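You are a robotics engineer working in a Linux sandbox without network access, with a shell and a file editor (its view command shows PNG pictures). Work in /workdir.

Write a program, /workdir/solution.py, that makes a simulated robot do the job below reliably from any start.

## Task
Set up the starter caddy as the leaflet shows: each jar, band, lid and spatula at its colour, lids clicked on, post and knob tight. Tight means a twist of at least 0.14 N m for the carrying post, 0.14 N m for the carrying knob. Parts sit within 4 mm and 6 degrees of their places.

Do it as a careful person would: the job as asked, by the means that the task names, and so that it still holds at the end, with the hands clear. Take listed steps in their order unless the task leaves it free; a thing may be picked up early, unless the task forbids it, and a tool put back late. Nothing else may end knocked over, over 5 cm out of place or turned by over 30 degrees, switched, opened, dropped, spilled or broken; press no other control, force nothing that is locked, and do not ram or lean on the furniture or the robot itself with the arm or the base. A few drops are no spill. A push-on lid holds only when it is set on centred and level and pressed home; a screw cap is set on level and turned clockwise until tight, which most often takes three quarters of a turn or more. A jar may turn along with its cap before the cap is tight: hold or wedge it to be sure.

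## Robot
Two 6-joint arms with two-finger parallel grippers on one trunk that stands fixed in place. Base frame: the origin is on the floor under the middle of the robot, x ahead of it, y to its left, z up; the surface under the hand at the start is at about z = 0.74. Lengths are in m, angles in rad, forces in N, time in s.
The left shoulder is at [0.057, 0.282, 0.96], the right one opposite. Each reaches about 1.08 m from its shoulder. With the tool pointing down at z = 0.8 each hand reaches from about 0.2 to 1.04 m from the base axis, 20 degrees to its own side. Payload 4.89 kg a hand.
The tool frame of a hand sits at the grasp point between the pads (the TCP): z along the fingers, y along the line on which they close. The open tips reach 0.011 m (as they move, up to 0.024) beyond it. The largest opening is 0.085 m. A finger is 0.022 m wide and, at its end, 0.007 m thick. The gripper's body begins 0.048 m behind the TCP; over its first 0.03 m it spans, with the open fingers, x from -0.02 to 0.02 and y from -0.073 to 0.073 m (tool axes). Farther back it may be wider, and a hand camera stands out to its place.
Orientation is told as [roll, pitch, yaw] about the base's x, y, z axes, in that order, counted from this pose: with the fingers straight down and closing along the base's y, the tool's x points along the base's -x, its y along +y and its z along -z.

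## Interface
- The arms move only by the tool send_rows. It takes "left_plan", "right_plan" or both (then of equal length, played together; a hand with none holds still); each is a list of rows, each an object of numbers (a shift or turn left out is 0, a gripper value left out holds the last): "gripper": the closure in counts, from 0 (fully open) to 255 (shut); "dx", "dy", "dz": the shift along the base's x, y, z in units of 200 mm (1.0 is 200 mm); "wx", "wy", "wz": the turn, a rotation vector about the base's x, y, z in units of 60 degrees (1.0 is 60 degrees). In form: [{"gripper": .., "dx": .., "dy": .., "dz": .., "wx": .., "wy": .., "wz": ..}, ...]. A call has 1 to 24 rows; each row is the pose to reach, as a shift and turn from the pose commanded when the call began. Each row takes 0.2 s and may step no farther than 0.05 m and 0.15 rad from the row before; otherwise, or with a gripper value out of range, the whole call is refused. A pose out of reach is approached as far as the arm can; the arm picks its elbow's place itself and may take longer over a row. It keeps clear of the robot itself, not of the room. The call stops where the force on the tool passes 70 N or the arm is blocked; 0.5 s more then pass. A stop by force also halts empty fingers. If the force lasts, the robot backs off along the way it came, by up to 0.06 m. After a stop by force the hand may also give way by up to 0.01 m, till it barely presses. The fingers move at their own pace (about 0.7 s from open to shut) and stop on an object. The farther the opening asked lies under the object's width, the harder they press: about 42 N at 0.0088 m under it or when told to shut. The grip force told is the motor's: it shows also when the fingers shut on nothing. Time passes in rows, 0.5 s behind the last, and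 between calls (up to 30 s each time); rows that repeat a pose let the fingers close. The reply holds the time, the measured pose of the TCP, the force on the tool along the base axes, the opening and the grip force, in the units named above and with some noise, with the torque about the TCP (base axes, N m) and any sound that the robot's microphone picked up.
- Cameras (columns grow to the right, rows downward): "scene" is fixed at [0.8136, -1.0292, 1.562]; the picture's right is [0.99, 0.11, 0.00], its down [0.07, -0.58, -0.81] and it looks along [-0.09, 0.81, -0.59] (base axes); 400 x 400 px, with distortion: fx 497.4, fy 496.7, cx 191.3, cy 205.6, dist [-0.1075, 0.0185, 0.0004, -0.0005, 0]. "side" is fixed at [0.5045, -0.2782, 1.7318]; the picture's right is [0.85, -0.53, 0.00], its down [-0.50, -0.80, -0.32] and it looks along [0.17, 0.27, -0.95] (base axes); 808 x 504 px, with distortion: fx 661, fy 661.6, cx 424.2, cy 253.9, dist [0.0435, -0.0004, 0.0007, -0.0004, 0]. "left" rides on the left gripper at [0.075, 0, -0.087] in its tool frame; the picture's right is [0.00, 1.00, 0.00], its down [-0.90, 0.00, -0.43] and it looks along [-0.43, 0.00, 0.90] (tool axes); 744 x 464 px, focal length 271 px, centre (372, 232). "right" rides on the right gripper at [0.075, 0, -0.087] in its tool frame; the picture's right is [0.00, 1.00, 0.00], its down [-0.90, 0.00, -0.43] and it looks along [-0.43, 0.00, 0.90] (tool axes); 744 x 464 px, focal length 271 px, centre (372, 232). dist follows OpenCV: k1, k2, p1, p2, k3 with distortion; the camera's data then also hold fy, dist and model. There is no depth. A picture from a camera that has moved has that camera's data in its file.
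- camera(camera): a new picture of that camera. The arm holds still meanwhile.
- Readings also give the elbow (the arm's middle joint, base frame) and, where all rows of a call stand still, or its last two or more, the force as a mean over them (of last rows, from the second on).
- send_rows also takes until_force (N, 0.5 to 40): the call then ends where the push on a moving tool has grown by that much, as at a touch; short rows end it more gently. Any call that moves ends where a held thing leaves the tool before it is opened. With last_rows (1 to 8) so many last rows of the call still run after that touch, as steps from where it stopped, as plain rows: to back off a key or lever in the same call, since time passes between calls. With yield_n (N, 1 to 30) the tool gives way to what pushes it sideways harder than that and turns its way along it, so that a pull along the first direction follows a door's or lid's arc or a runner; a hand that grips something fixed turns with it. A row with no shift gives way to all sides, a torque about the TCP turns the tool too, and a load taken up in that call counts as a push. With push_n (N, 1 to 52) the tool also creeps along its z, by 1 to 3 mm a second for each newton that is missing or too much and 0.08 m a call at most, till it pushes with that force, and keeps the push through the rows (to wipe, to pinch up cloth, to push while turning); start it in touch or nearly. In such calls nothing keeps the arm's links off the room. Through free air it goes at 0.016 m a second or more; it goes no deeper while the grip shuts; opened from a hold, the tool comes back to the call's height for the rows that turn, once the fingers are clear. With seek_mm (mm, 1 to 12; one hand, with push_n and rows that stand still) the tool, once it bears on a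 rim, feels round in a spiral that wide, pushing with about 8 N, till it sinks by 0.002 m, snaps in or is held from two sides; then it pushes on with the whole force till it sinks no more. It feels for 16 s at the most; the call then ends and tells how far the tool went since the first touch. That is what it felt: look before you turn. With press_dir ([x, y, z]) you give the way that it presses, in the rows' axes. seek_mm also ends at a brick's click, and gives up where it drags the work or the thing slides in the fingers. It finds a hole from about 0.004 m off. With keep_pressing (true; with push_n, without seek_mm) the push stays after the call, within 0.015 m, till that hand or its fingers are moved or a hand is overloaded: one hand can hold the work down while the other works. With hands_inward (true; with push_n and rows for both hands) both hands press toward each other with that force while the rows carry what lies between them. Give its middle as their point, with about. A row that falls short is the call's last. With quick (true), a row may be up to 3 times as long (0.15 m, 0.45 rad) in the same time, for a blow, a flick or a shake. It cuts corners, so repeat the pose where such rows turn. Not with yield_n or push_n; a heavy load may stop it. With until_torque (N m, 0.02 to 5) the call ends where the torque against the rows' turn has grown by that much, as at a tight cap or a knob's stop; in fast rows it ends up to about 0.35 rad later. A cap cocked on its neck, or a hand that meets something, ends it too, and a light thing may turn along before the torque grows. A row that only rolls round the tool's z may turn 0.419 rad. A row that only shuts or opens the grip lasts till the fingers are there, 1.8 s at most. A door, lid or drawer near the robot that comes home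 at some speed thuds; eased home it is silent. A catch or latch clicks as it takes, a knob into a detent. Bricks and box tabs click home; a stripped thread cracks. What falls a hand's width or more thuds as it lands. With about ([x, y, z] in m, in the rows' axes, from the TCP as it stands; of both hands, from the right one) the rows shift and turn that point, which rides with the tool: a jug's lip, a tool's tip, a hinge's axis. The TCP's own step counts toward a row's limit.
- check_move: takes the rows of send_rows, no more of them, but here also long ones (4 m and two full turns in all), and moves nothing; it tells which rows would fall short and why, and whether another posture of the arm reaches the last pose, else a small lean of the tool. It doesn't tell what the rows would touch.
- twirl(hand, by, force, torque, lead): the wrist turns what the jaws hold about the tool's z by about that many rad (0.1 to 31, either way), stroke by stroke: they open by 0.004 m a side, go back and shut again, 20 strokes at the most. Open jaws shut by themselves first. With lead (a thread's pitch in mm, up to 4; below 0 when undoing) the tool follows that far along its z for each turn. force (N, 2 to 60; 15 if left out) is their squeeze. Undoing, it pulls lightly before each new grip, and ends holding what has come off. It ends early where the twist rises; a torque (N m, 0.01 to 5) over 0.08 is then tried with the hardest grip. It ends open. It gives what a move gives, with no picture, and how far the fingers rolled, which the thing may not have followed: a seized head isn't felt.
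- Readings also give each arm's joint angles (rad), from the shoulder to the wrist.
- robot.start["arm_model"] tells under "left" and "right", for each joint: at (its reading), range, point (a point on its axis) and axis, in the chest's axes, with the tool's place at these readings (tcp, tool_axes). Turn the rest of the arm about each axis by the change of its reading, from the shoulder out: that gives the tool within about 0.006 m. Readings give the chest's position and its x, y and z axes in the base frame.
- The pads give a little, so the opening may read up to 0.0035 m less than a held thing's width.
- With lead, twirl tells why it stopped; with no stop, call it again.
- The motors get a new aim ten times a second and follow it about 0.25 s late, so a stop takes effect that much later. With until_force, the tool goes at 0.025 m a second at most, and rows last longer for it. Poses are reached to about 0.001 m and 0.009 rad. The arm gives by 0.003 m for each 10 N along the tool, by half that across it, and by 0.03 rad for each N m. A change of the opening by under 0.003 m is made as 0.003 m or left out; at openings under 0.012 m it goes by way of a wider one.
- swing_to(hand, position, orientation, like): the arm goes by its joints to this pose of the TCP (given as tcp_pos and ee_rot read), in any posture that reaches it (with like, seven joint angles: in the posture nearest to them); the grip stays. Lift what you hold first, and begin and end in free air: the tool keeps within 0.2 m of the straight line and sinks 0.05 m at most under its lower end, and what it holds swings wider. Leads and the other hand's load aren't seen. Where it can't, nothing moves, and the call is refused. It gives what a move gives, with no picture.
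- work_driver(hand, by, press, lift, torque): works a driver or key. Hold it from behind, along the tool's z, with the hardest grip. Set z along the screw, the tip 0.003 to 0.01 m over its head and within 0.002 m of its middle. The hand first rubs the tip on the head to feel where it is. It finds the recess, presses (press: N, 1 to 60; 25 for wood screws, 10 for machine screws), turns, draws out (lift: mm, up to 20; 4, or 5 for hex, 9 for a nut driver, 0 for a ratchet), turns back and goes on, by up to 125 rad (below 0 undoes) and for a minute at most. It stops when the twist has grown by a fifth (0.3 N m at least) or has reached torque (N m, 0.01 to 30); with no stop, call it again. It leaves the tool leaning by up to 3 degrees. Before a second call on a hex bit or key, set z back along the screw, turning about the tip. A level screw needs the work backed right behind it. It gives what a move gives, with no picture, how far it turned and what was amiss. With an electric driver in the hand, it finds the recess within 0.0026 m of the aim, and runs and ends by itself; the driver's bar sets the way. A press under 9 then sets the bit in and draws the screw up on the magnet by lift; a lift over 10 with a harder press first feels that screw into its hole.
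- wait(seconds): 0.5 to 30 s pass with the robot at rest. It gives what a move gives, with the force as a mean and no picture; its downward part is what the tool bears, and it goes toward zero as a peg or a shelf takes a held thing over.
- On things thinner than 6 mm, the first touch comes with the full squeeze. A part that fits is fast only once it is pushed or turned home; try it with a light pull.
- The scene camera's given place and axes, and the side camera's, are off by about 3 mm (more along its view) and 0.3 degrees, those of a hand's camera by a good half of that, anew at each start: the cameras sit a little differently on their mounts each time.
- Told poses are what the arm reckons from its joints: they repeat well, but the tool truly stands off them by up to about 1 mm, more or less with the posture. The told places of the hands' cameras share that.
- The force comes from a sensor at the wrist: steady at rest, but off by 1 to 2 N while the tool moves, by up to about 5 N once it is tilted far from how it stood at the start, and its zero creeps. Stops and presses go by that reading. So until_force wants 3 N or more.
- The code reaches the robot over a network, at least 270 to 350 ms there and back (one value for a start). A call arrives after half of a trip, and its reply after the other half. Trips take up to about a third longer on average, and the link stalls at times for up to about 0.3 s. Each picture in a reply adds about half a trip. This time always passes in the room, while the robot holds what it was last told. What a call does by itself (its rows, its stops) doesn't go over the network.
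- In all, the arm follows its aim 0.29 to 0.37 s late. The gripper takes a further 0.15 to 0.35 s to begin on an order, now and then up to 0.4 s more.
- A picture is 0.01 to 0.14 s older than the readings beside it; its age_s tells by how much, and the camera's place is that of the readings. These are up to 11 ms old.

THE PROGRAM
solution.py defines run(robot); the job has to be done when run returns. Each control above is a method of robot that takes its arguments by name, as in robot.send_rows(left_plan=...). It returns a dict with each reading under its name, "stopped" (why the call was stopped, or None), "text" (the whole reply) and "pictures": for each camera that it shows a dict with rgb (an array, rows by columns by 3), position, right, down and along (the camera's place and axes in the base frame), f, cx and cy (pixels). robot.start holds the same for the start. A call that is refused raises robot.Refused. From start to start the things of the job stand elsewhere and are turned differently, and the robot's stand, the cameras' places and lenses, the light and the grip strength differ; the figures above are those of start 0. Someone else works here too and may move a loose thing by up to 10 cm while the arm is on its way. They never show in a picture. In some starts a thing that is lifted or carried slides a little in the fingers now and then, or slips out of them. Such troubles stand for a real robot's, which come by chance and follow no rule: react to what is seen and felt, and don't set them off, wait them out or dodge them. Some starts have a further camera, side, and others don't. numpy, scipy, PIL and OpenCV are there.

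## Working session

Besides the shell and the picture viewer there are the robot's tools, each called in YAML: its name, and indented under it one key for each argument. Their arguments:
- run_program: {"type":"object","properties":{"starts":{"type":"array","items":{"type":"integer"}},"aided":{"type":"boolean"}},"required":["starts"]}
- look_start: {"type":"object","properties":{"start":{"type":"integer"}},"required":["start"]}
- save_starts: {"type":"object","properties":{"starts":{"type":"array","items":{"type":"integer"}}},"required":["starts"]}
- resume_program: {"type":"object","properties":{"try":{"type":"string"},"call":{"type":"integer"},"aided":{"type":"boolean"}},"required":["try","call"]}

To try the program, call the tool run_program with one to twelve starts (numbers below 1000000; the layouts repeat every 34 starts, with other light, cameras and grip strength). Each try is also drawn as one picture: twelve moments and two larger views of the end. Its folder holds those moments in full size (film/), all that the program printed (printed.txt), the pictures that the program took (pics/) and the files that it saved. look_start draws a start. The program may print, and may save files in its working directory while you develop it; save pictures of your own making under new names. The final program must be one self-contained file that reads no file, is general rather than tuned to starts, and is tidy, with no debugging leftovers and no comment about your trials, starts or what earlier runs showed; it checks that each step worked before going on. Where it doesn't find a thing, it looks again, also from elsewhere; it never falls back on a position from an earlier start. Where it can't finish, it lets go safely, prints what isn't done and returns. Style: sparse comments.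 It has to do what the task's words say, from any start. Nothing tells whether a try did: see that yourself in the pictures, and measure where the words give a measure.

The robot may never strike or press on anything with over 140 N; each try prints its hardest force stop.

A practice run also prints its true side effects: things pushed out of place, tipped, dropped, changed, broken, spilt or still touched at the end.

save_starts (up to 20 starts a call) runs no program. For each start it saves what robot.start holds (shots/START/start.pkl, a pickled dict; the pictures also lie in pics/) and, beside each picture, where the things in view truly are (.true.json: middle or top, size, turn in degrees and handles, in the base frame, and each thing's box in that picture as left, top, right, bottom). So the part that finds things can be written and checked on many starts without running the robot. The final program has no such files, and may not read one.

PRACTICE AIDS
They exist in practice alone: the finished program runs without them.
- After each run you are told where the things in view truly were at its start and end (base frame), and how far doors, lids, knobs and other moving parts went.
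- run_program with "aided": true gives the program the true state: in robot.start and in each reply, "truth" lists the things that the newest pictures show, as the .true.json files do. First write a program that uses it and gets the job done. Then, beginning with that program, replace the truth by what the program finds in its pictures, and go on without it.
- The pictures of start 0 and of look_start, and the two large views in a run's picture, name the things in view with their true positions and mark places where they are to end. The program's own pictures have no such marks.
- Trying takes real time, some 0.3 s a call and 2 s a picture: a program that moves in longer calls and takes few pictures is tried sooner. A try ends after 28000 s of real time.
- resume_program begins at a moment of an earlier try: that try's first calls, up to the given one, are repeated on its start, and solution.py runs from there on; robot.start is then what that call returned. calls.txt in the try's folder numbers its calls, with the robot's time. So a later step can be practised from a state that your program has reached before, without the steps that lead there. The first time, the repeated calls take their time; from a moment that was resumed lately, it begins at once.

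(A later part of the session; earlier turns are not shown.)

View /tmp/a.png

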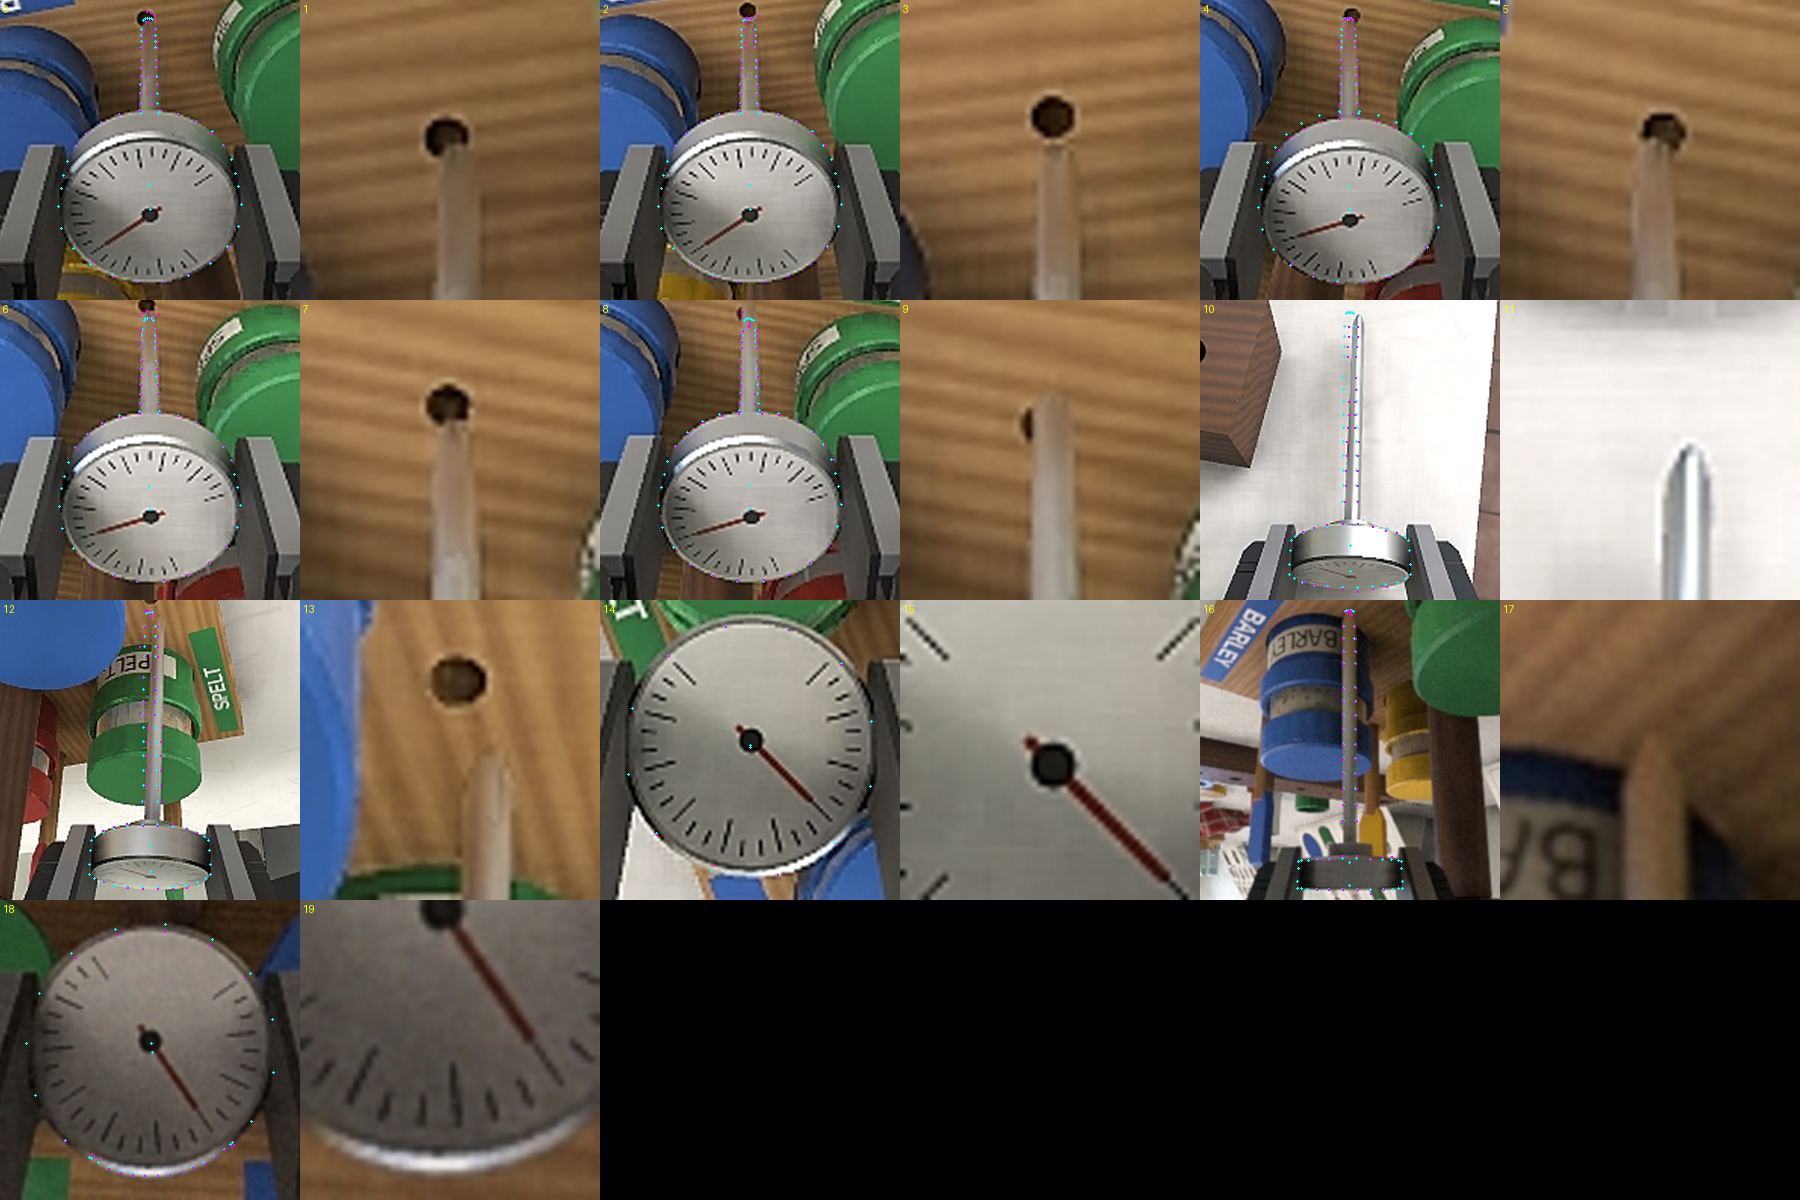

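```bash
cd /workdir; wc -l src/*.py; cat src/70_job.py
```

```text
   197 src/10_base.py
   113 src/20_view.py
   226 src/25_outline.py
   154 src/30_parts.py
   219 src/35_find.py
   269 src/40_world.py
   201 src/50_arm.py
   169 src/60_grasp.py
   432 src/70_job.py
    49 src/90_debug.py
    32 src/91_exp.py
    19 src/92_state.py
  2080 total


# ---------------------------------------------------------------- the job

SURVEY = {"left": ((0.48, 0.25, 0, 0), (0.70, 0.28, 0, 0), (0.76, 0.08, -15, 15)),
          "right": ((0.48, -0.12, 0, 0), (0.70, -0.25, 0, 0), (0.80, -0.12, 15, 15))}
ON_BASE = vec(0.004, 0.004, 0, 0, 0, 0.02)
PROBES = [rung * 0.9 * MM * radial(math.pi * spaced(count)) for rung, count in ((0, 1), (0, 1), (1, 6), (2, 10), (3, 14))]
TRIES = 7


class Job:
    def __init__(self, robot):
        self.world = World()
        self.arms = [Arm(robot, name, self.world) for name in SURVEY]
        self.fast, self.reasons, self.plan = set(), {}, None

    def use(self, arm):
        for other in self.arms:
            if other is not arm and not other.resting:
                other.travel(other.rest)
        return arm

    # ---- looking

    def pictures_from(self, arm, poses):
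        views = []
        for pose in poses:
            with contextlib.suppress(Trouble):
                self.use(arm).travel(pose, FULL_OPENING)
                views.append(arm.picture())
                note('look', views[-1])  #DBG
        if len(views) < len(poses): dbg('  LOOKS SKIPPED', len(poses) - len(views))  #DBG
        return views

    def look_at(self, spot, count=3, back=0.2):
        return self.pictures_from(*plan_looks(self.arms, self.world, spot, count, back))

    def calibrate_cameras(self):
        base, views = self.world.base, []
        for arm in self.arms[::-1]:
            outward = heading(base.pose.p - arm.links.shoulder)
            own = self.pictures_from(arm, [Pose(base.pose.p + height * Z, pointing(outward + yaw * DEG))
                                           for yaw, height in ((-120, 0.24), (-40, 0.18), (40, 0.24), (120, 0.18))])
            if len(own) > 1:
                base.pose = calibrate(arm, base.outlines, base.pose, own)
            for v in own: note('calib', v)  #DBG
            dbg('calib', arm.name, mm(arm.mount), mm(base.pose.p))  #DBG
            views += own
        return views

    def survey(self):
        world, views = self.world, []
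        for nearer, aside in ((0, 0), (0.05, 0.06), (0.05, -0.06)):
            for arm in self.arms:
                views += self.pictures_from(arm, [Pose((x - nearer, y + aside, 1.1), pointing(yaw * DEG + 8 * aside, lean * DEG))
                                                  for x, y, yaw, lean in SURVEY[arm.name]])
            world.base.pose, score = find_base(world.base, views)
            world.scenery = find_leaflets(views)
            dbg('base', round(score, 2), 'leaflets', len(world.scenery))  #DBG
            if score > 0.25 and world.scenery:
                views += self.calibrate_cameras()
                world.find_rack(views)
                if world.rack.pose:
                    break
        else:
            raise Trouble("the base, the rack and the leaflet were not all found")
        world.find_parts(views)
        for part in world.parts:
            if not part.pose:
                pose, score = world.search(part, views, WORK_AREA)
                dbg('guess', part.name, round(score, 2), pose and mm(pose.p))  #DBG
                world.last_seen[part] = pose.apply(part.height / 2 * Z) if pose else world.rack.pose.p
                self.attempt(part, self.locate)
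        dump(world)  #DBG

    def locate(self, part):
        """Looks for a thing where it was last seen, then ever farther away."""
        world = self.world
        for spot in world.places_to_look(part):
            views = self.look_at(spot)
            if part is world.base:
                pose, score = find_base(part, views)
                if score > 0.25:
                    return world.set_base(fit(part.outlines, pose, views, ON_BASE)[0])
                continue
            pose, score = world.search(part, views, square(spot, 0.17))
            dbg('  locate', part.name, mm(spot), [v.index for v in views], round(score, 2), pose and mm(pose.p))  #DBG
            if score > LIKELY:
                middle = pose.apply(part.height / 2 * Z)
                views += self.look_at(middle, 2, 0.12)
                pose, score = world.search(part, views, square(middle, 0.08))
                dbg('  close', [v.index for v in views], round(score, 2), pose and mm(pose.p), pose and round(tilt_of(pose) / DEG), off(part, pose, views))  #DBG
                if score > SURE:
                    world.put(part, pose)
                    return world.check_loose(views, (part,))
        raise Hopeless(f"the {part.name} was not found")

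    def sight(self, plan):
        """Measures a part from where the hand waits. True if it is where the plan has it."""
        arm, part, world = plan.arm, plan.part, self.world
        expected, views = part.pose, [arm.picture()]
        note('sight', views[-1], part)  #DBG
        if part.kind in STICKS or not upright(expected):
            beside = arm.aim @ Pose([(0, y, z) for z in (0, -0.025) for y in (0.04, -0.04)])
            arm.travel(beside[np.minimum(arm.clearance(beside, arm.opening), 0.02).argmax()])
            views.append(arm.picture())
            note('sight2', views[-1], part)  #DBG
        nearby, _ = best_of(part.outlines, around(expected, 6 * MM, 1.5 * MM), views, 2 * MM)
        pose, quality = max((world.refine(part, start, views) for start in (expected, nearby)), key=lambda row: row[1])
        merit = world.merit(part, pose, views)
        dbg('  sight', views[0].index, round(merit, 2), round(quality, 2), mm(pose.p - expected.p), 'tilt', mm(pose.R[:2, 2]))  #DBG
        if merit > LIKELY:
            world.put(part, pose)
        elif part.kind in STICKS or not world.follow(part, views):
            raise Lost(part, "is not where it was")
        world.check_loose(views, (part,))
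        ends = np.outer((0, part.height), Z)
        return length(part.pose.apply(ends) - expected.apply(ends)).max() < 0.005

    def measure_hold(self, arm, view, doubt):
        part = arm.held
        pose, quality = fit_held(part, part.pose, view, doubt, self.world.hiding(part))
        dbg('  hold', view.index, round(quality, 2), mm((pose.p - part.pose.p) @ view.tool.R), round(length(turn_between(part.pose.R, pose.R)) / DEG, 1), off(part, pose, [view]))  #DBG
        part.pose, arm.in_hand = pose, view.tool.inverse() @ pose

    def measure_base(self, views):
        world, base = self.world, self.world.base
        hidden = world.hiding(base)
        pose, quality = fit(base.outlines, base.pose, views, ON_BASE, hidden)
        if quality < 0.55:
            turned = best_of(base.outlines, around(base.pose, 9 * MM, 3 * MM, np.arange(-30, 31, 1.5) * DEG), views)[0]
            moved = find_base(base, views, square(base.pose.p, 0.13))[0]
            others = [fit(base.outlines, start, views, ON_BASE, hidden) for start in (turned, moved) if start]
            pose, quality = max([(pose, quality)] + others, key=lambda row: row[1])
        dbg('  base', round(quality, 2), mm(pose.p - base.pose.p)[:2], round(turn_between(base.pose.R, pose.R)[2] / DEG, 1))  #DBG
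        if quality < 0.4:
            raise Lost(base, "is not where it was")
        world.set_base(pose)

    def confirm(self, part, views):
        """Checks that the pictures show a part in its seat."""
        world = self.world
        pose, quality = world.refine(part, part.pose, views, vec(0.001, 0.001, 0.001, 0.02, 0.02, 0))
        merit = world.merit(part, pose, views, unseen=0.5)
        dbg('  confirm', part.name, views[0].index, round(merit, 2), round(quality, 2), mm(pose.p - part.pose.p), mm(pose.R[:2, 2]), off(part, pose, views))  #DBG
        if merit < 0.2:
            raise Lost(part, "is not in its seat")

    # ---- handling

    def close_in(self, plan):
        arm, target = plan.arm, plan.target
        arm.travel(plan.approach, plan.opening)
        arm.feel(target.p - arm.aim.p, 6, 0.005)
        if length(arm.tool.p - target.p) > 0.004:
            arm.move(plan.approach)
            raise Lost(plan.part, "was not reached")
        arm.settle(np.zeros(3), target.p, (1, 1, 1))

    def take(self, plan):
        arm, part, hold, world = plan.arm, plan.part, plan.hold, self.world
        lift = world.lift_for(part)
        self.close_in(plan)
        arm.grip(max(0, hold.width - 0.01))
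        dbg('  gripped', mm(arm.opening), arm.reply[arm.name + '_gripper_force'], mm(arm.tool.p - plan.target.p))  #DBG
        if not hold.width - 0.004 < arm.opening < hold.width + 0.002:
            arm.grip(plan.opening)
            arm.move(plan.approach)
            raise Lost(part, "was not between the fingers")
        # The closing fingers centre the part and square it to the pads.
        local, centre = arm.tool.inverse() @ part.pose, hold.height * Z
        axes = align(local.R @ plan.tool.R[:, 1], Y) @ local.R
        arm.in_hand = Pose(local.apply(centre) * (1, 0, 1) - axes @ centre, axes)
        arm.held, arm.held_width, plan.origin = part, arm.opening, (part.pose, max(0, lift - HOVER))
        world.seated.pop(part, None)
        self.fast.discard(part)
        world.heard = ""
        arm.shift(lift * Z, 2)
        view = arm.picture()
        note('lifted', view, part)  #DBG
        self.measure_hold(arm, view, 0.002)

    def leaving(self, plan):
        """The tool pose that best sets the held part down at the plan's goal."""
        arm, part, width = plan.arm, plan.part, plan.hold.width
        spins = ALL_ROUND if plan.halfway else spins_in_seat(part)
        if len(spins) > 2:
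            spins = spins + heading(plan.goal.R.T @ part.pose.R[:, 0])
        poses = plan.goal @ Pose(np.zeros(3), spin(spins))
        tools = poses @ arm.in_hand.inverse()
        cost, roll = rate(arm, part, poses, tools, width, width + 0.01, plan.depth + HOVER)
        cost += 0.3 * np.abs(roll - arm.links.solve(arm.aim)[1])
        if not np.isfinite(cost.min()):
            raise Trouble(f"the {part.name} cannot be set down as it is held")
        return tools[cost.argmin()]

    def bring_over(self, plan):
        arm = plan.arm
        for looked in range(5):
            over = self.leaving(plan).shifted((plan.depth + HOVER) * Z)
            if looked and length(over.p - arm.aim.p) < 0.008 and length(turn_between(arm.aim.R, over.R)) < 2 * DEG:
                if length(turn_between(arm.tool.R, over.R)) > 0.012:
                    arm.move(over, pause=0)
                return
            arm.travel(over)
            view = arm.picture()
            note('over', view, plan.part)  #DBG
            self.measure_hold(arm, view, 0.0003)
            if not plan.halfway:
                self.measure_base([view])
                plan.goal = self.world.goal(plan.part)
        raise Trouble(f"the {plan.part.name} does not stay still in the fingers")

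    def probe(self, plan, offset):
        """Lowers the held part toward its goal, a little to one side. True if it went down all the way."""
        arm, part, depth, place = plan.arm, plan.part, plan.depth, plan.goal.p + offset
        arm.settle(arm.in_hand.p, place + (depth + 0.004) * Z, (1, 1, 1))
        miss = part.pose.p - place  #DBG
        for force in (4, 7, 10):
            touched = arm.feel((place[2] - 0.014 - part.pose.p[2]) * Z, force, MM)
            height = part.pose.p[2] - place[2]
            dbg('  probe', mm(offset)[:2], mm(miss)[:2], force, touched, 'height', mm(height), 'of', mm(depth), mm(part.pose.p - place)[:2], arm.reply[arm.name + '_wrist_force'])  #DBG
            if not touched or not 1.5 * MM < height < depth - 1.5 * MM:
                break
        if height < (min(8 * MM, depth / 2) if depth > 0.004 else 0.012):
            return True
        arm.shift((0.004 + max(0, depth - height)) * Z, 0)
        if 2 * MM < height - depth < 8 * MM:
            # It hangs lower in the fingers than it seemed to.
            arm.in_hand = arm.in_hand.shifted((depth - height) * arm.tool.R[2])
        return False

    def release(self, plan, pose):
        arm, part = plan.arm, plan.part
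        arm.held = None
        self.world.put(part, pose)
        arm.grip(min(FULL_OPENING, plan.hold.width + 0.01))
        arm.move(backed(part, pose, arm.aim, plan.hold.width))

    def set_down(self, plan):
        for offsets in PROBES:
            self.bring_over(plan)
            if any(self.probe(plan, offset) for offset in offsets):
                axes = plan.part.pose.R
                return self.release(plan, Pose(plan.goal.p, align(axes[:, 2], plan.goal.R[:, 2]) @ axes))
        raise Trouble(f"the {plan.part.name} did not go in")

    def carry(self, part, aside=False):
        """Takes a part to its seat, or one step nearer to it, or out of the way."""
        world = self.world
        for _ in range(4):
            self.plan = plan = plan_to_carry(self.arms, world, part, aside)
            blocker = world.neighbour(part, 0.001 if plan else 0.04)
            if blocker and not aside:
                dbg(part.name, 'blocked by', blocker.name)  #DBG
                return self.carry(blocker, aside=True)
            if not plan:
                raise Hopeless(f"no hand can take the {part.name}")
            dbg(part.name, 't', round(max(a.reply['time'] for a in self.arms)), plan.arm.name, 'lean', round(plan.lean / DEG), 'w', mm(plan.hold.width), mm(plan.opening), 'cost', round(plan.cost, 1), 'HALFWAY' * plan.halfway)  #DBG
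            self.use(plan.arm).travel(plan.approach, plan.opening)
            if self.sight(plan):
                break
        else:
            raise Lost(part, "keeps moving")
        self.take(plan)
        self.set_down(plan)
        if plan.halfway:
            world.lose(part)
            self.locate(part)
        else:
            self.look_back(plan)

    def look_back(self, plan):
        view = plan.arm.picture()
        note('done', view, plan.part)  #DBG
        self.measure_base([view])
        self.confirm(plan.part, [view])

    # ---- making fast

    def stand_over(self, part, hold, gap, leans):
        self.plan = plan = cheapest(Ways(arm, part, hold, gap, leans).plan() for arm in self.arms)
        if not plan:
            raise Hopeless(f"no hand can get over the {part.name}")
        dbg(' fasten', part.name, 't', round(max(a.reply['time'] for a in self.arms)), plan.arm.name, 'lean', round(plan.lean / DEG), 'cost', round(plan.cost, 1))  #DBG
        self.use(plan.arm).travel(plan.approach, plan.opening)
        view = plan.arm.picture()
        note('stand', view, part)  #DBG
        self.measure_base([view])
        return plan

    def tighten(self, part):
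        """Spins the part most of the way on, then turns it slowly, so that the base stays put as it comes tight."""
        plan = self.stand_over(part, HOLDS[part.kind][0], 0.009, vec(0))
        arm, width = plan.arm, plan.hold.width
        self.close_in(plan)
        angle = THREAD_TURNS[part.kind] * 2 * math.pi - 1.6
        calls = math.ceil(angle / 25)
        tight = any(arm.twirl(angle / calls) for _ in range(calls))
        for _ in range(0 if tight else 3):
            back = arm.links.solve(arm.aim)[1] + 0.7
            arm.move(Pose(arm.aim.p, spin(back) @ arm.aim.R), back)
            arm.grip(width - 0.01)
            free = arm.send([Pose(arm.aim.p, spin(-0.05 * k) @ arm.aim.R) for k in range(1, 25)], until_torque=TIGHT)
            dbg('  slow', round(arm.links.solve(arm.aim)[1], 2), said(arm.reply))  #DBG
            arm.grip(width + 0.01)
            if not free:
                break
        tight = tight or arm.twirl(0.2) or arm.twirl(12)
        self.release(plan, Pose(self.world.goal(part).p - THREAD_TURNS[part.kind] * PITCH * Z, part.pose.R))
        if not tight:
            raise Trouble(f"the {part.name} did not come tight")
        return plan

    def press(self, lid):
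        plan = self.stand_over(lid, FINGERTIPS, 0.0, np.arange(0, 25, 7.5) * DEG)
        arm, world = plan.arm, self.world
        arm.move(plan.target.shifted(0.004 * Z))
        for force in (20, 40):
            if "snap" not in world.heard:
                arm.feel(-0.024 * Z, force, MM)
                dbg('  press', force, mm(arm.tool.p - plan.target.p), world.heard)  #DBG
        if "snap" not in world.heard:
            arm.send([arm.aim] * 10, push_n=52, press_dir=[0, 0, -1])
            dbg('  press', 52, mm(arm.tool.p - plan.target.p), world.heard)  #DBG
        arm.aim = arm.tool
        arm.move(plan.approach)
        if "snap" not in world.heard:
            del world.seated[lid]
            raise Trouble(f"the {lid.name} did not click")
        return plan

    # ---- the course of the work

    def finished(self, part):
        return part in self.world.seated and (part in self.fast or part.kind not in ("post", "knob", "lid"))

    def advance(self, part):
        if not part.pose:
            self.locate(part)
        elif part not in self.world.seated:
            self.carry(part)
        else:
            plan = self.press(part) if part.kind == "lid" else self.tighten(part)
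            self.fast.add(part)
            self.look_back(plan)

    def attempt(self, part, action):
        """Does one thing for a part and clears up if it goes wrong. False if trying again is of no use."""
        self.plan = None
        try:
            action(part)
        except Trouble as trouble:
            dbg('TROUBLE', trouble)  #DBG
            self.reasons[part] = str(trouble)
            self.recover(trouble)
            return not isinstance(trouble, Hopeless)
        return True

    def recover(self, trouble):
        world, plan = self.world, self.plan
        if plan and plan.part.pose and not plan.origin:
            plan.arm.failures.append(plan.target)
        if isinstance(trouble, Lost):
            world.lose(trouble.part)
        if plan and plan.arm.held:
            self.put_back(plan)
        if isinstance(trouble, Lost) and trouble.part is world.base:
            self.attempt(world.base, self.locate)

    def put_back(self, plan):
        arm, part = plan.arm, plan.part
        (plan.goal, plan.depth), plan.halfway = plan.origin, True
        try:
            self.set_down(plan)
        except Trouble as trouble:
            dbg('TROUBLE in put back', trouble)  #DBG
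            with contextlib.suppress(Trouble):
                if arm.held:
                    arm.feel((TABLE - arm.aim.p[2]) * Z)
                    self.release(plan, part.pose)
        arm.held = None
        self.world.lose(part)

    def install(self, part):
        for _ in range(TRIES):
            if self.finished(part) or not self.attempt(part, self.advance):
                return

    def inspect(self):
        """Looks the caddy over from all sides."""
        world = self.world
        views = self.look_at(world.base.pose.p + 0.09 * Z, 4, 0.17)
        self.attempt(world.base, lambda base: self.measure_base(views))
        covered = [world.needs.get(part) for part in world.seated]
        for part in [part for part in world.seated if part not in covered]:
            self.attempt(part, lambda part: self.confirm(part, views))

    def work(self):
        world = self.world
        self.survey()
        for _ in range(2):
            for step in world.steps:
                for part in step * 2:
                    if part not in world.needs or self.finished(world.needs[part]):
                        self.install(part)
            self.inspect()
            if all(map(self.finished, world.parts)):
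                break
        for part in world.parts:
            if not part.pose:
                self.attempt(part, self.locate)

    def withdraw(self):
        for arm in self.arms:
            with contextlib.suppress(Trouble):
                arm.travel(arm.rest, FULL_OPENING)


def run(robot):
    job = Job(robot)
    try:
        job.work()
    except Trouble as trouble:
        print(f"Stopped: {trouble}.")
    job.withdraw()
    undone = [part for part in job.world.parts if not job.finished(part)]
    for part in undone:
        print(f"Not done: the {part.name} ({job.reasons.get(part, 'its turn did not come')}).")
    if not undone:
        print("The caddy is set up.")
```

```bash
cd /workdir; cat src/10_base.py src/30_parts.py
```

```text
"""Sets up the starter caddy: post, knob, jars, bands, lids, spatulas, pen and thermometer."""
import contextlib
import copy
import functools
import itertools
import math

import cv2
import numpy as np
from scipy.ndimage import maximum_filter, uniform_filter
from scipy.spatial.transform import Rotation

MM = 0.001
DEG = math.pi / 180
X, Y, Z = np.eye(3)
DOWN = np.diag([-1.0, 1.0, -1.0])
TABLE = 0.74
COLOURS = ("blue", "green", "yellow", "red")


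class Trouble(Exception):
    """A step did not go as planned."""


class Hopeless(Trouble):
    """Trying the step again at once would not help."""


class Lost(Trouble):
    """A part is not where it was thought to be."""

    def __init__(self, part, how):
        super().__init__(f"the {part.name} {how}")
        self.part = part


# ---------------------------------------------------------------- geometry

def vec(*values):
    return np.array(values, float)


def length(v):
    return np.sqrt(np.einsum("...i,...i->...", v, v))


def unit(v):
    return v / (length(v)[..., None] + 1e-12)


def dot(a, b):
    return np.einsum("...i,...i->...", a, b)


def turn(vector):
    return Rotation.from_rotvec(vector).as_matrix()


def turn_between(a, b):
    return Rotation.from_matrix(b @ np.swapaxes(a, -1, -2)).as_rotvec()


def spin(angle):
    return turn(np.multiply.outer(angle, Z))


def pointing(yaw, lean=0.0):
    """Tool axes: fingers down, leaning by `lean` toward the heading `yaw`."""
    return spin(yaw) @ turn(np.multiply.outer(-lean, Y)) @ DOWN


def align(a, b):
    """The shortest rotation that takes direction a to direction b."""
    axis = np.cross(a, b)
    return turn(unit(axis) * math.atan2(length(axis), dot(a, b)))


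def heading(v):
    return np.arctan2(v[..., 1], v[..., 0])


def wrap(angle):
    return (angle + math.pi) % (2 * math.pi) - math.pi


def ramp(value, low, high):
    return np.clip((value - low) / (high - low), 0, 1)


class Pose:
    """A place and axes, or a stack of them."""

    def __init__(self, p, R=np.eye(3)):
        self.p, self.R = np.array(p, float), np.array(R, float)

    def __matmul__(self, other):
        return Pose(self.p + np.einsum("...ij,...j->...i", self.R, other.p), self.R @ other.R)

    def __getitem__(self, index):
        shape = np.broadcast_shapes(self.p.shape[:-1], self.R.shape[:-2])
        return Pose(np.broadcast_to(self.p, shape + (3,))[index], np.broadcast_to(self.R, shape + (3, 3))[index])

    def inverse(self):
        back = np.swapaxes(self.R, -1, -2)
        return Pose(-np.einsum("...ij,...j->...i", back, self.p), back)

    def apply(self, points):
        points = np.asarray(points, float)
        if points.ndim == 1:
            return self.p + self.R @ points
        return self.p[..., None, :] + points @ np.swapaxes(self.R, -1, -2)

    def shifted(self, by):
        return Pose(self.p + by, self.R)

    def nudged(self, six):
        return self @ Pose(six[:3], turn(six[3:]))

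    @staticmethod
    def stack(poses):
        return Pose([q.p for q in poses], [q.R for q in poses])


def adjust(residuals, spread, start, scale, rounds=3):
    """Robust least squares for parameters that are expected within `spread` of zero."""
    x = np.array(start, float)
    free = np.flatnonzero(spread)
    prior = 1 / spread[free] ** 2
    for _ in range(rounds):
        r = residuals(x)
        J = np.stack([(residuals(x + 1e-5 * np.eye(len(x))[k]) - r) / 1e-5 for k in free], 1)
        weight = 1 / (1 + (r / scale) ** 2) ** 2 / max(scale, 0.7) ** 2
        x[free] -= np.linalg.solve(J.T * weight @ J + np.diag(prior), J.T * weight @ r + prior * x[free])
    return x


# ---------------------------------------------------------------- the robot's body

def tip_reach(opening):
    return math.sqrt(0.05715 ** 2 - (opening / 2 - 0.0049) ** 2) - 0.032


def finger_spheres(opening):
    """Rows of x, y, z, radius in the tool frame; the pads come first."""
    half, tip = opening / 2, tip_reach(opening)
    rows = [(x, half + 0.0035, tip - back, 0.0042) for x in (-0.0075, 0, 0.0075) for back in (0.004, 0.012, 0.022, 0.033)]
    links = [((half + 0.008, tip - 0.024, 0.006), (half + 0.021, tip - 0.046, 0.011), 0.005),
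             ((half + 0.021, tip - 0.046, 0.011), (0.060, -0.088, 0.012), 0.002),
             ((half + 0.007, tip - 0.047, 0.007), (0.013, -0.085, 0.008), 0.012)]
    for first, last, wide in links:
        rows += [(x, *row) for row in np.linspace(first, last, 4) for x in (-wide, wide)]
    rows = np.array(rows)
    return np.stack([rows, rows * (1, -1, 1, 1)], 1).reshape(-1, 4)


PADS = 24
PALM = np.array([(0, y, -0.068, 0.020) for y in (-0.02, 0, 0.02)]
                + [(0.024 * math.cos(a), 0.024 * math.sin(a), -0.093, 0.015) for a in np.arange(8) * math.pi / 4])
WRIST = np.array([(0, 0, -0.12, 0.04), (0, 0, -0.15, 0.04), (0, 0, -0.18, 0.043), (0, 0, -0.21, 0.05),
                  (0.082, 0, -0.098, 0.02), (0.058, 0, -0.11, 0.018)]
                 + [(-0.044, y, z, 0.017) for y in (-0.01, 0.01) for z in (-0.092, -0.114)])


def hand_spheres(opening):
    return np.vstack([finger_spheres(opening), PALM, WRIST])


class Links:
    """Closed-form kinematics of one arm, with the elbow up."""
    UPPER, FORE, OFFSET, WRIST, HAND = 0.425, 0.392, 0.134, 0.1, 0.242
    RADII = vec(0.062, 0.06, 0.062, 0.06, 0.06, 0.05, 0.05, 0.05, 0.055)

    def __init__(self, start, name):
        self.side = 1 if name == "left" else -1
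        self.shoulder = np.array(start["chest position"]) + start["arm_model"][name]["point"][0]

    def solve(self, tool):
        """Spare reach, wrist roll, wrist bend and the centres of spheres along the arm."""
        along = tool.R[..., 2]
        centre = tool.p - self.HAND * along
        offset = centre - self.shoulder
        pan = heading(offset) + self.side * np.arcsin(np.minimum(1, self.OFFSET / length(offset[..., :2])))
        across = spin(pan)[..., 1]
        along = np.broadcast_to(along, across.shape)
        axis = unit(np.cross(along, across))
        roll = np.arctan2(dot(np.cross(axis, -tool.R[..., 0]), along), dot(axis, -tool.R[..., 0]))
        knuckle = centre - self.WRIST * axis
        wrist = knuckle + self.side * self.OFFSET * across
        line = wrist - self.shoulder
        span = length(line)
        foot = np.minimum((span ** 2 + self.UPPER ** 2 - self.FORE ** 2) / (2 * span), self.UPPER)
        elbow = (self.shoulder + unit(line) * foot[..., None]
                 + np.cross(unit(line), across) * np.sqrt(self.UPPER ** 2 - foot ** 2)[..., None])
        spheres = [centre, centre - 0.04 * axis, knuckle, (knuckle + wrist) / 2, wrist]
        spheres += [wrist + (elbow - wrist) * share for share in (0.15, 0.3, 0.45, 0.65)]
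        bend = np.maximum(np.abs(np.arcsin(dot(along, across))), -np.arcsin(axis[..., 2]))
        return self.UPPER + self.FORE - span, roll, bend, np.stack(spheres, -2)


# ---------------------------------------------------------------- the kit
# Each thing has its origin at its foot and z along its axis.

BASE_TOP, FLOOR_OF_WELLS, FLOOR_OF_HOLES, RACK_TOP = 0.028, 0.01, 0.006, 0.032
CORNERS = {"blue": vec(1, -1), "green": vec(-1, -1), "yellow": vec(1, 1), "red": vec(-1, 1)}
WELL, SPATULA_HOLE, PEN_HOLE, THERMOMETER_HOLE = vec(0.05, 0.042), vec(0.103, 0.042), vec(0, 0.062), vec(0, -0.062)
LABEL, LABEL_SIZE = vec(0.068, 0.079), vec(0.044, 0.0065)
KNOB_PROFILE = np.array([(16.9, 2.8), (17, 21), (16.6, 22.5), (14.8, 25.3), (12.7, 28.1), (6, 31.5)]) * MM
LEAN_OF_LEAFLETS = 30 * DEG


class Part:
    """A thing with its looks, its solid form as (radius or half sizes, low, high) rows, and its last known pose."""

    def __init__(self, kind, colour, solids, outlines, clue=None):
        self.kind, self.colour, self.solids, self.outlines, self.clue = kind, colour, solids, outlines, clue
        self.name = f"{colour} {kind}" if colour else kind
        self.height = max(high for _, _, high in solids)
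        self.radius = max(np.max(size) for size, _, _ in solids)
        self.extent = max(math.hypot(np.linalg.norm(size), max(-low, high)) for size, low, high in solids)
        self.pose = None

    @property
    def middle(self):
        return self.pose.apply(self.height / 2 * Z)

    def corners(self, margin):
        for size, low, high in self.solids:
            outline = (np.add(size, margin) * list(CORNERS.values()) if np.ndim(size)
                       else (size + margin) * radial(math.pi * spaced(12))[:, :2])
            yield np.array([(x, y, z) for x, y in outline for z in (low, high + margin / 2)])

    def spheres(self):
        rows = []
        for size, low, high in self.solids:
            wide = np.max(size)
            r = min(wide, 0.0055)
            circle = (wide - r) * radial(math.pi * spaced(1 if wide == r else 4 if wide < 0.012 else 10))
            rows += [(x, y, z, r) for z in np.linspace(low + r, high - r, 1 + int((high - low) / 0.014)) for x, y, _ in circle]
        return np.array(rows)

    def distance(self, points):
        local = (points - self.pose.p) @ self.pose.R
        best = np.inf
        for size, low, high in self.solids:
            up = np.abs(local[..., 2] - (low + high) / 2) - (high - low) / 2
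            if np.ndim(size):
                gaps = np.abs(local[..., :2]) - size
                out = length(np.maximum(gaps, 0)) + np.minimum(gaps.max(-1), 0)
            else:
                out = length(local[..., :2]) - size
            best = np.minimum(best, np.hypot(np.maximum(out, 0), np.maximum(up, 0)) + np.minimum(np.maximum(out, up), 0))
        return best


def cylinder(radius, low, high, count=12):
    return [ring(radius, low, "foot", count=count), ring(radius, high, "top", count=count), sides(radius, low, high, 2)]


def shaft_end(radius):
    return Outline([ring(radius, 0, "foot", count=6, span=0.6), sides(radius, 0.003, 0.025, 4)], None, weight=0)


def make_base():
    labels = [Outline([block((*(s * LABEL - LABEL_SIZE), BASE_TOP), (*(s * LABEL + LABEL_SIZE), BASE_TOP), (8, 2, 0), flat=True)], colour)
              for colour, s in CORNERS.items()]
    wells = [ring(0.0272, BASE_TOP, at=s * WELL, count=20) for s in CORNERS.values()]
    holes = [ring(0.006, BASE_TOP, at=s * SPATULA_HOLE, count=10) for s in CORNERS.values()]
    holes += [ring(0.007, BASE_TOP, at=PEN_HOLE, count=10), ring(0.003, BASE_TOP, at=THERMOMETER_HOLE, count=6)]
    rim = block((-0.12, -0.088, 0), (0.12, 0.088, BASE_TOP), (10, 8, 0), span=0.95)
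    return Part("base", None, [((0.12, 0.088), 0, BASE_TOP), (0.004, 0, 0.04)],
                labels + [Outline([rim], None, "plain"), Outline(wells, None, weight=0), Outline(holes, None, weight=0)])


def make_box(pose, size, height):
    box = Part("box", None, [(size, 0, height)], [])
    box.pose = pose
    return box


def make_rack():
    rim = block((-0.028, -0.152, 0), (0.028, 0.152, RACK_TOP), (4, 14, 1), span=0.9)
    return Part("rack", None, [((0.028, 0.152), 0, RACK_TOP)], [Outline([rim], "brown", "plain")])


def make_leaflet():
    discs = [Outline([ring(0.011, 0, at=(0.101, -0.1045) + s * (0.0195, 0.017), count=8)], colour) for colour, s in CORNERS.items()]
    return Part("leaflet", None, [((0.21, 0.1515), -0.17, 0)], discs)


def make_cup():
    return Part("cup", None, [(0.026, 0, 0.04)], [Outline(cylinder(0.0255, 0.001, 0.039), "green")], ("green", 0.02, 0.05))


def make_jar(colour):
    sleeve = [ring(0.0264, 0.0012, "foot"), sides(0.0264, 0.003, 0.038, 6)]
    return Part("jar", colour, [(0.02625, 0, 0.04), (0.024, 0.04, 0.078)],
                [Outline(sleeve, colour, weight=2), Outline([ring(0.0225, 0.0395, "foot", span=0.8)], None, colour, exact=False),
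                 Outline([on_axis(0.045, 0.06, 3)], "dough", "dough")], (colour, 0.012, 0.05))


def make_band(colour):
    hole = [ring(0.0243, 0.0103, "foot", count=8, span=0.6), ring(0.0243, 0.0013, "top", count=8, span=0.6)]
    return Part("band", colour, [(0.029, 0, 0.012)],
                [Outline(cylinder(0.0291, 0.0012, 0.0106), colour), Outline(hole, None, colour)], (colour, 0.006, 0.05))


def make_lid(colour):
    return Part("lid", colour, [(0.0275, 0, 0.016)],
                [Outline(cylinder(0.0274, 0.0004, 0.015), colour, weight=2), Outline([on_axis(0.004, 0.012, 3)], colour, colour)],
                (colour, 0.008, 0.04))


def make_knob():
    return Part("knob", None, [(0.017, 0, 0.032)],
                [Outline([barrel(KNOB_PROFILE)], "brown", weight=2), Outline([on_axis(0.006, 0.024, 3)], "brown", "brown"),
                 Outline([barrel(KNOB_PROFILE)], "brown", "plain", exact=False)], ("brown", 0.015, 0.025))


def make_post():
    head = [ring(0.011, 0.1239, "top", count=12), ring(0.0034, 0.1357, "top", count=8, span=0.8)]
    return Part("post", None, [(0.011, 0, 0.124), (0.004, 0.124, 0.136)],
                [Outline([on_axis(0.04, 0.11)], "brown", "brown"), Outline([sides(0.011, 0.035, 0.12, 10)], "brown"),
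                 Outline(head, None, weight=0.5), shaft_end(0.011)], ("brown", 0.09, 0.015))


def make_spatula(colour):
    blade = [plate((0.0075, 0.0024, 0.092), (0.0103, 0.0024, 0.099), 3), plate((0.0108, 0.0024, 0.102), (0.0108, 0.0024, 0.126), 4),
             plate((0.005, 0.0024, 0.1316), (0, 0.0024, 0.1316), 3)]
    return Part("spatula", colour, [(0.0055, 0, 0.096), ((0.011, 0.003), 0.09, 0.132)],
                [Outline([on_axis(0.1, 0.124)], colour, colour), Outline([on_axis(0.04, 0.08)], "wood", "wood"),
                 Outline(blade, colour, weight=2), Outline([sides(0.0055, 0.03, 0.086, 8)], None, weight=0.5), shaft_end(0.0055)],
                (colour, 0.112, 0.008))


def make_pen():
    return Part("pen", None, [(0.0065, 0, 0.084), (0.007, 0.084, 0.128)],
                [Outline([on_axis(0.09, 0.118)], "dark", "dark"), Outline([on_axis(0.04, 0.075)], "plain", "plain"),
                 Outline([sides(0.007, 0.088, 0.122, 8), ring(0.0067, 0.1259, "top", count=6)], "dark"),
                 Outline([sides(0.0067, 0.03, 0.078, 8)], None, weight=0.5), shaft_end(0.0067)],
                ("dark", 0.104, 0.008))


def make_thermometer():
    return Part("thermometer", None, [(0.0025, 0, 0.1), (0.018, 0.1, 0.11)],
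                [Outline([on_axis(0.1, 0.108, 2)], "plain", "plain", 0.5), Outline(cylinder(0.018, 0.1, 0.109), None, weight=2),
                 Outline([under_dial(sides(0.0023, 0.03, 0.088, 10))], None),
                 Outline([under_dial(tracer) for tracer in shaft_end(0.0023).tracers], None, weight=0)],
                ("plain", 0.105, 0.03))


STEM_ON_TABLE = [Outline([on_axis(0.008, 0.085, 8)], "metal", "metal"), Outline([sides(0.011, 0.005, 0.08, 4)], "bare", "bare", 0.5)]
```

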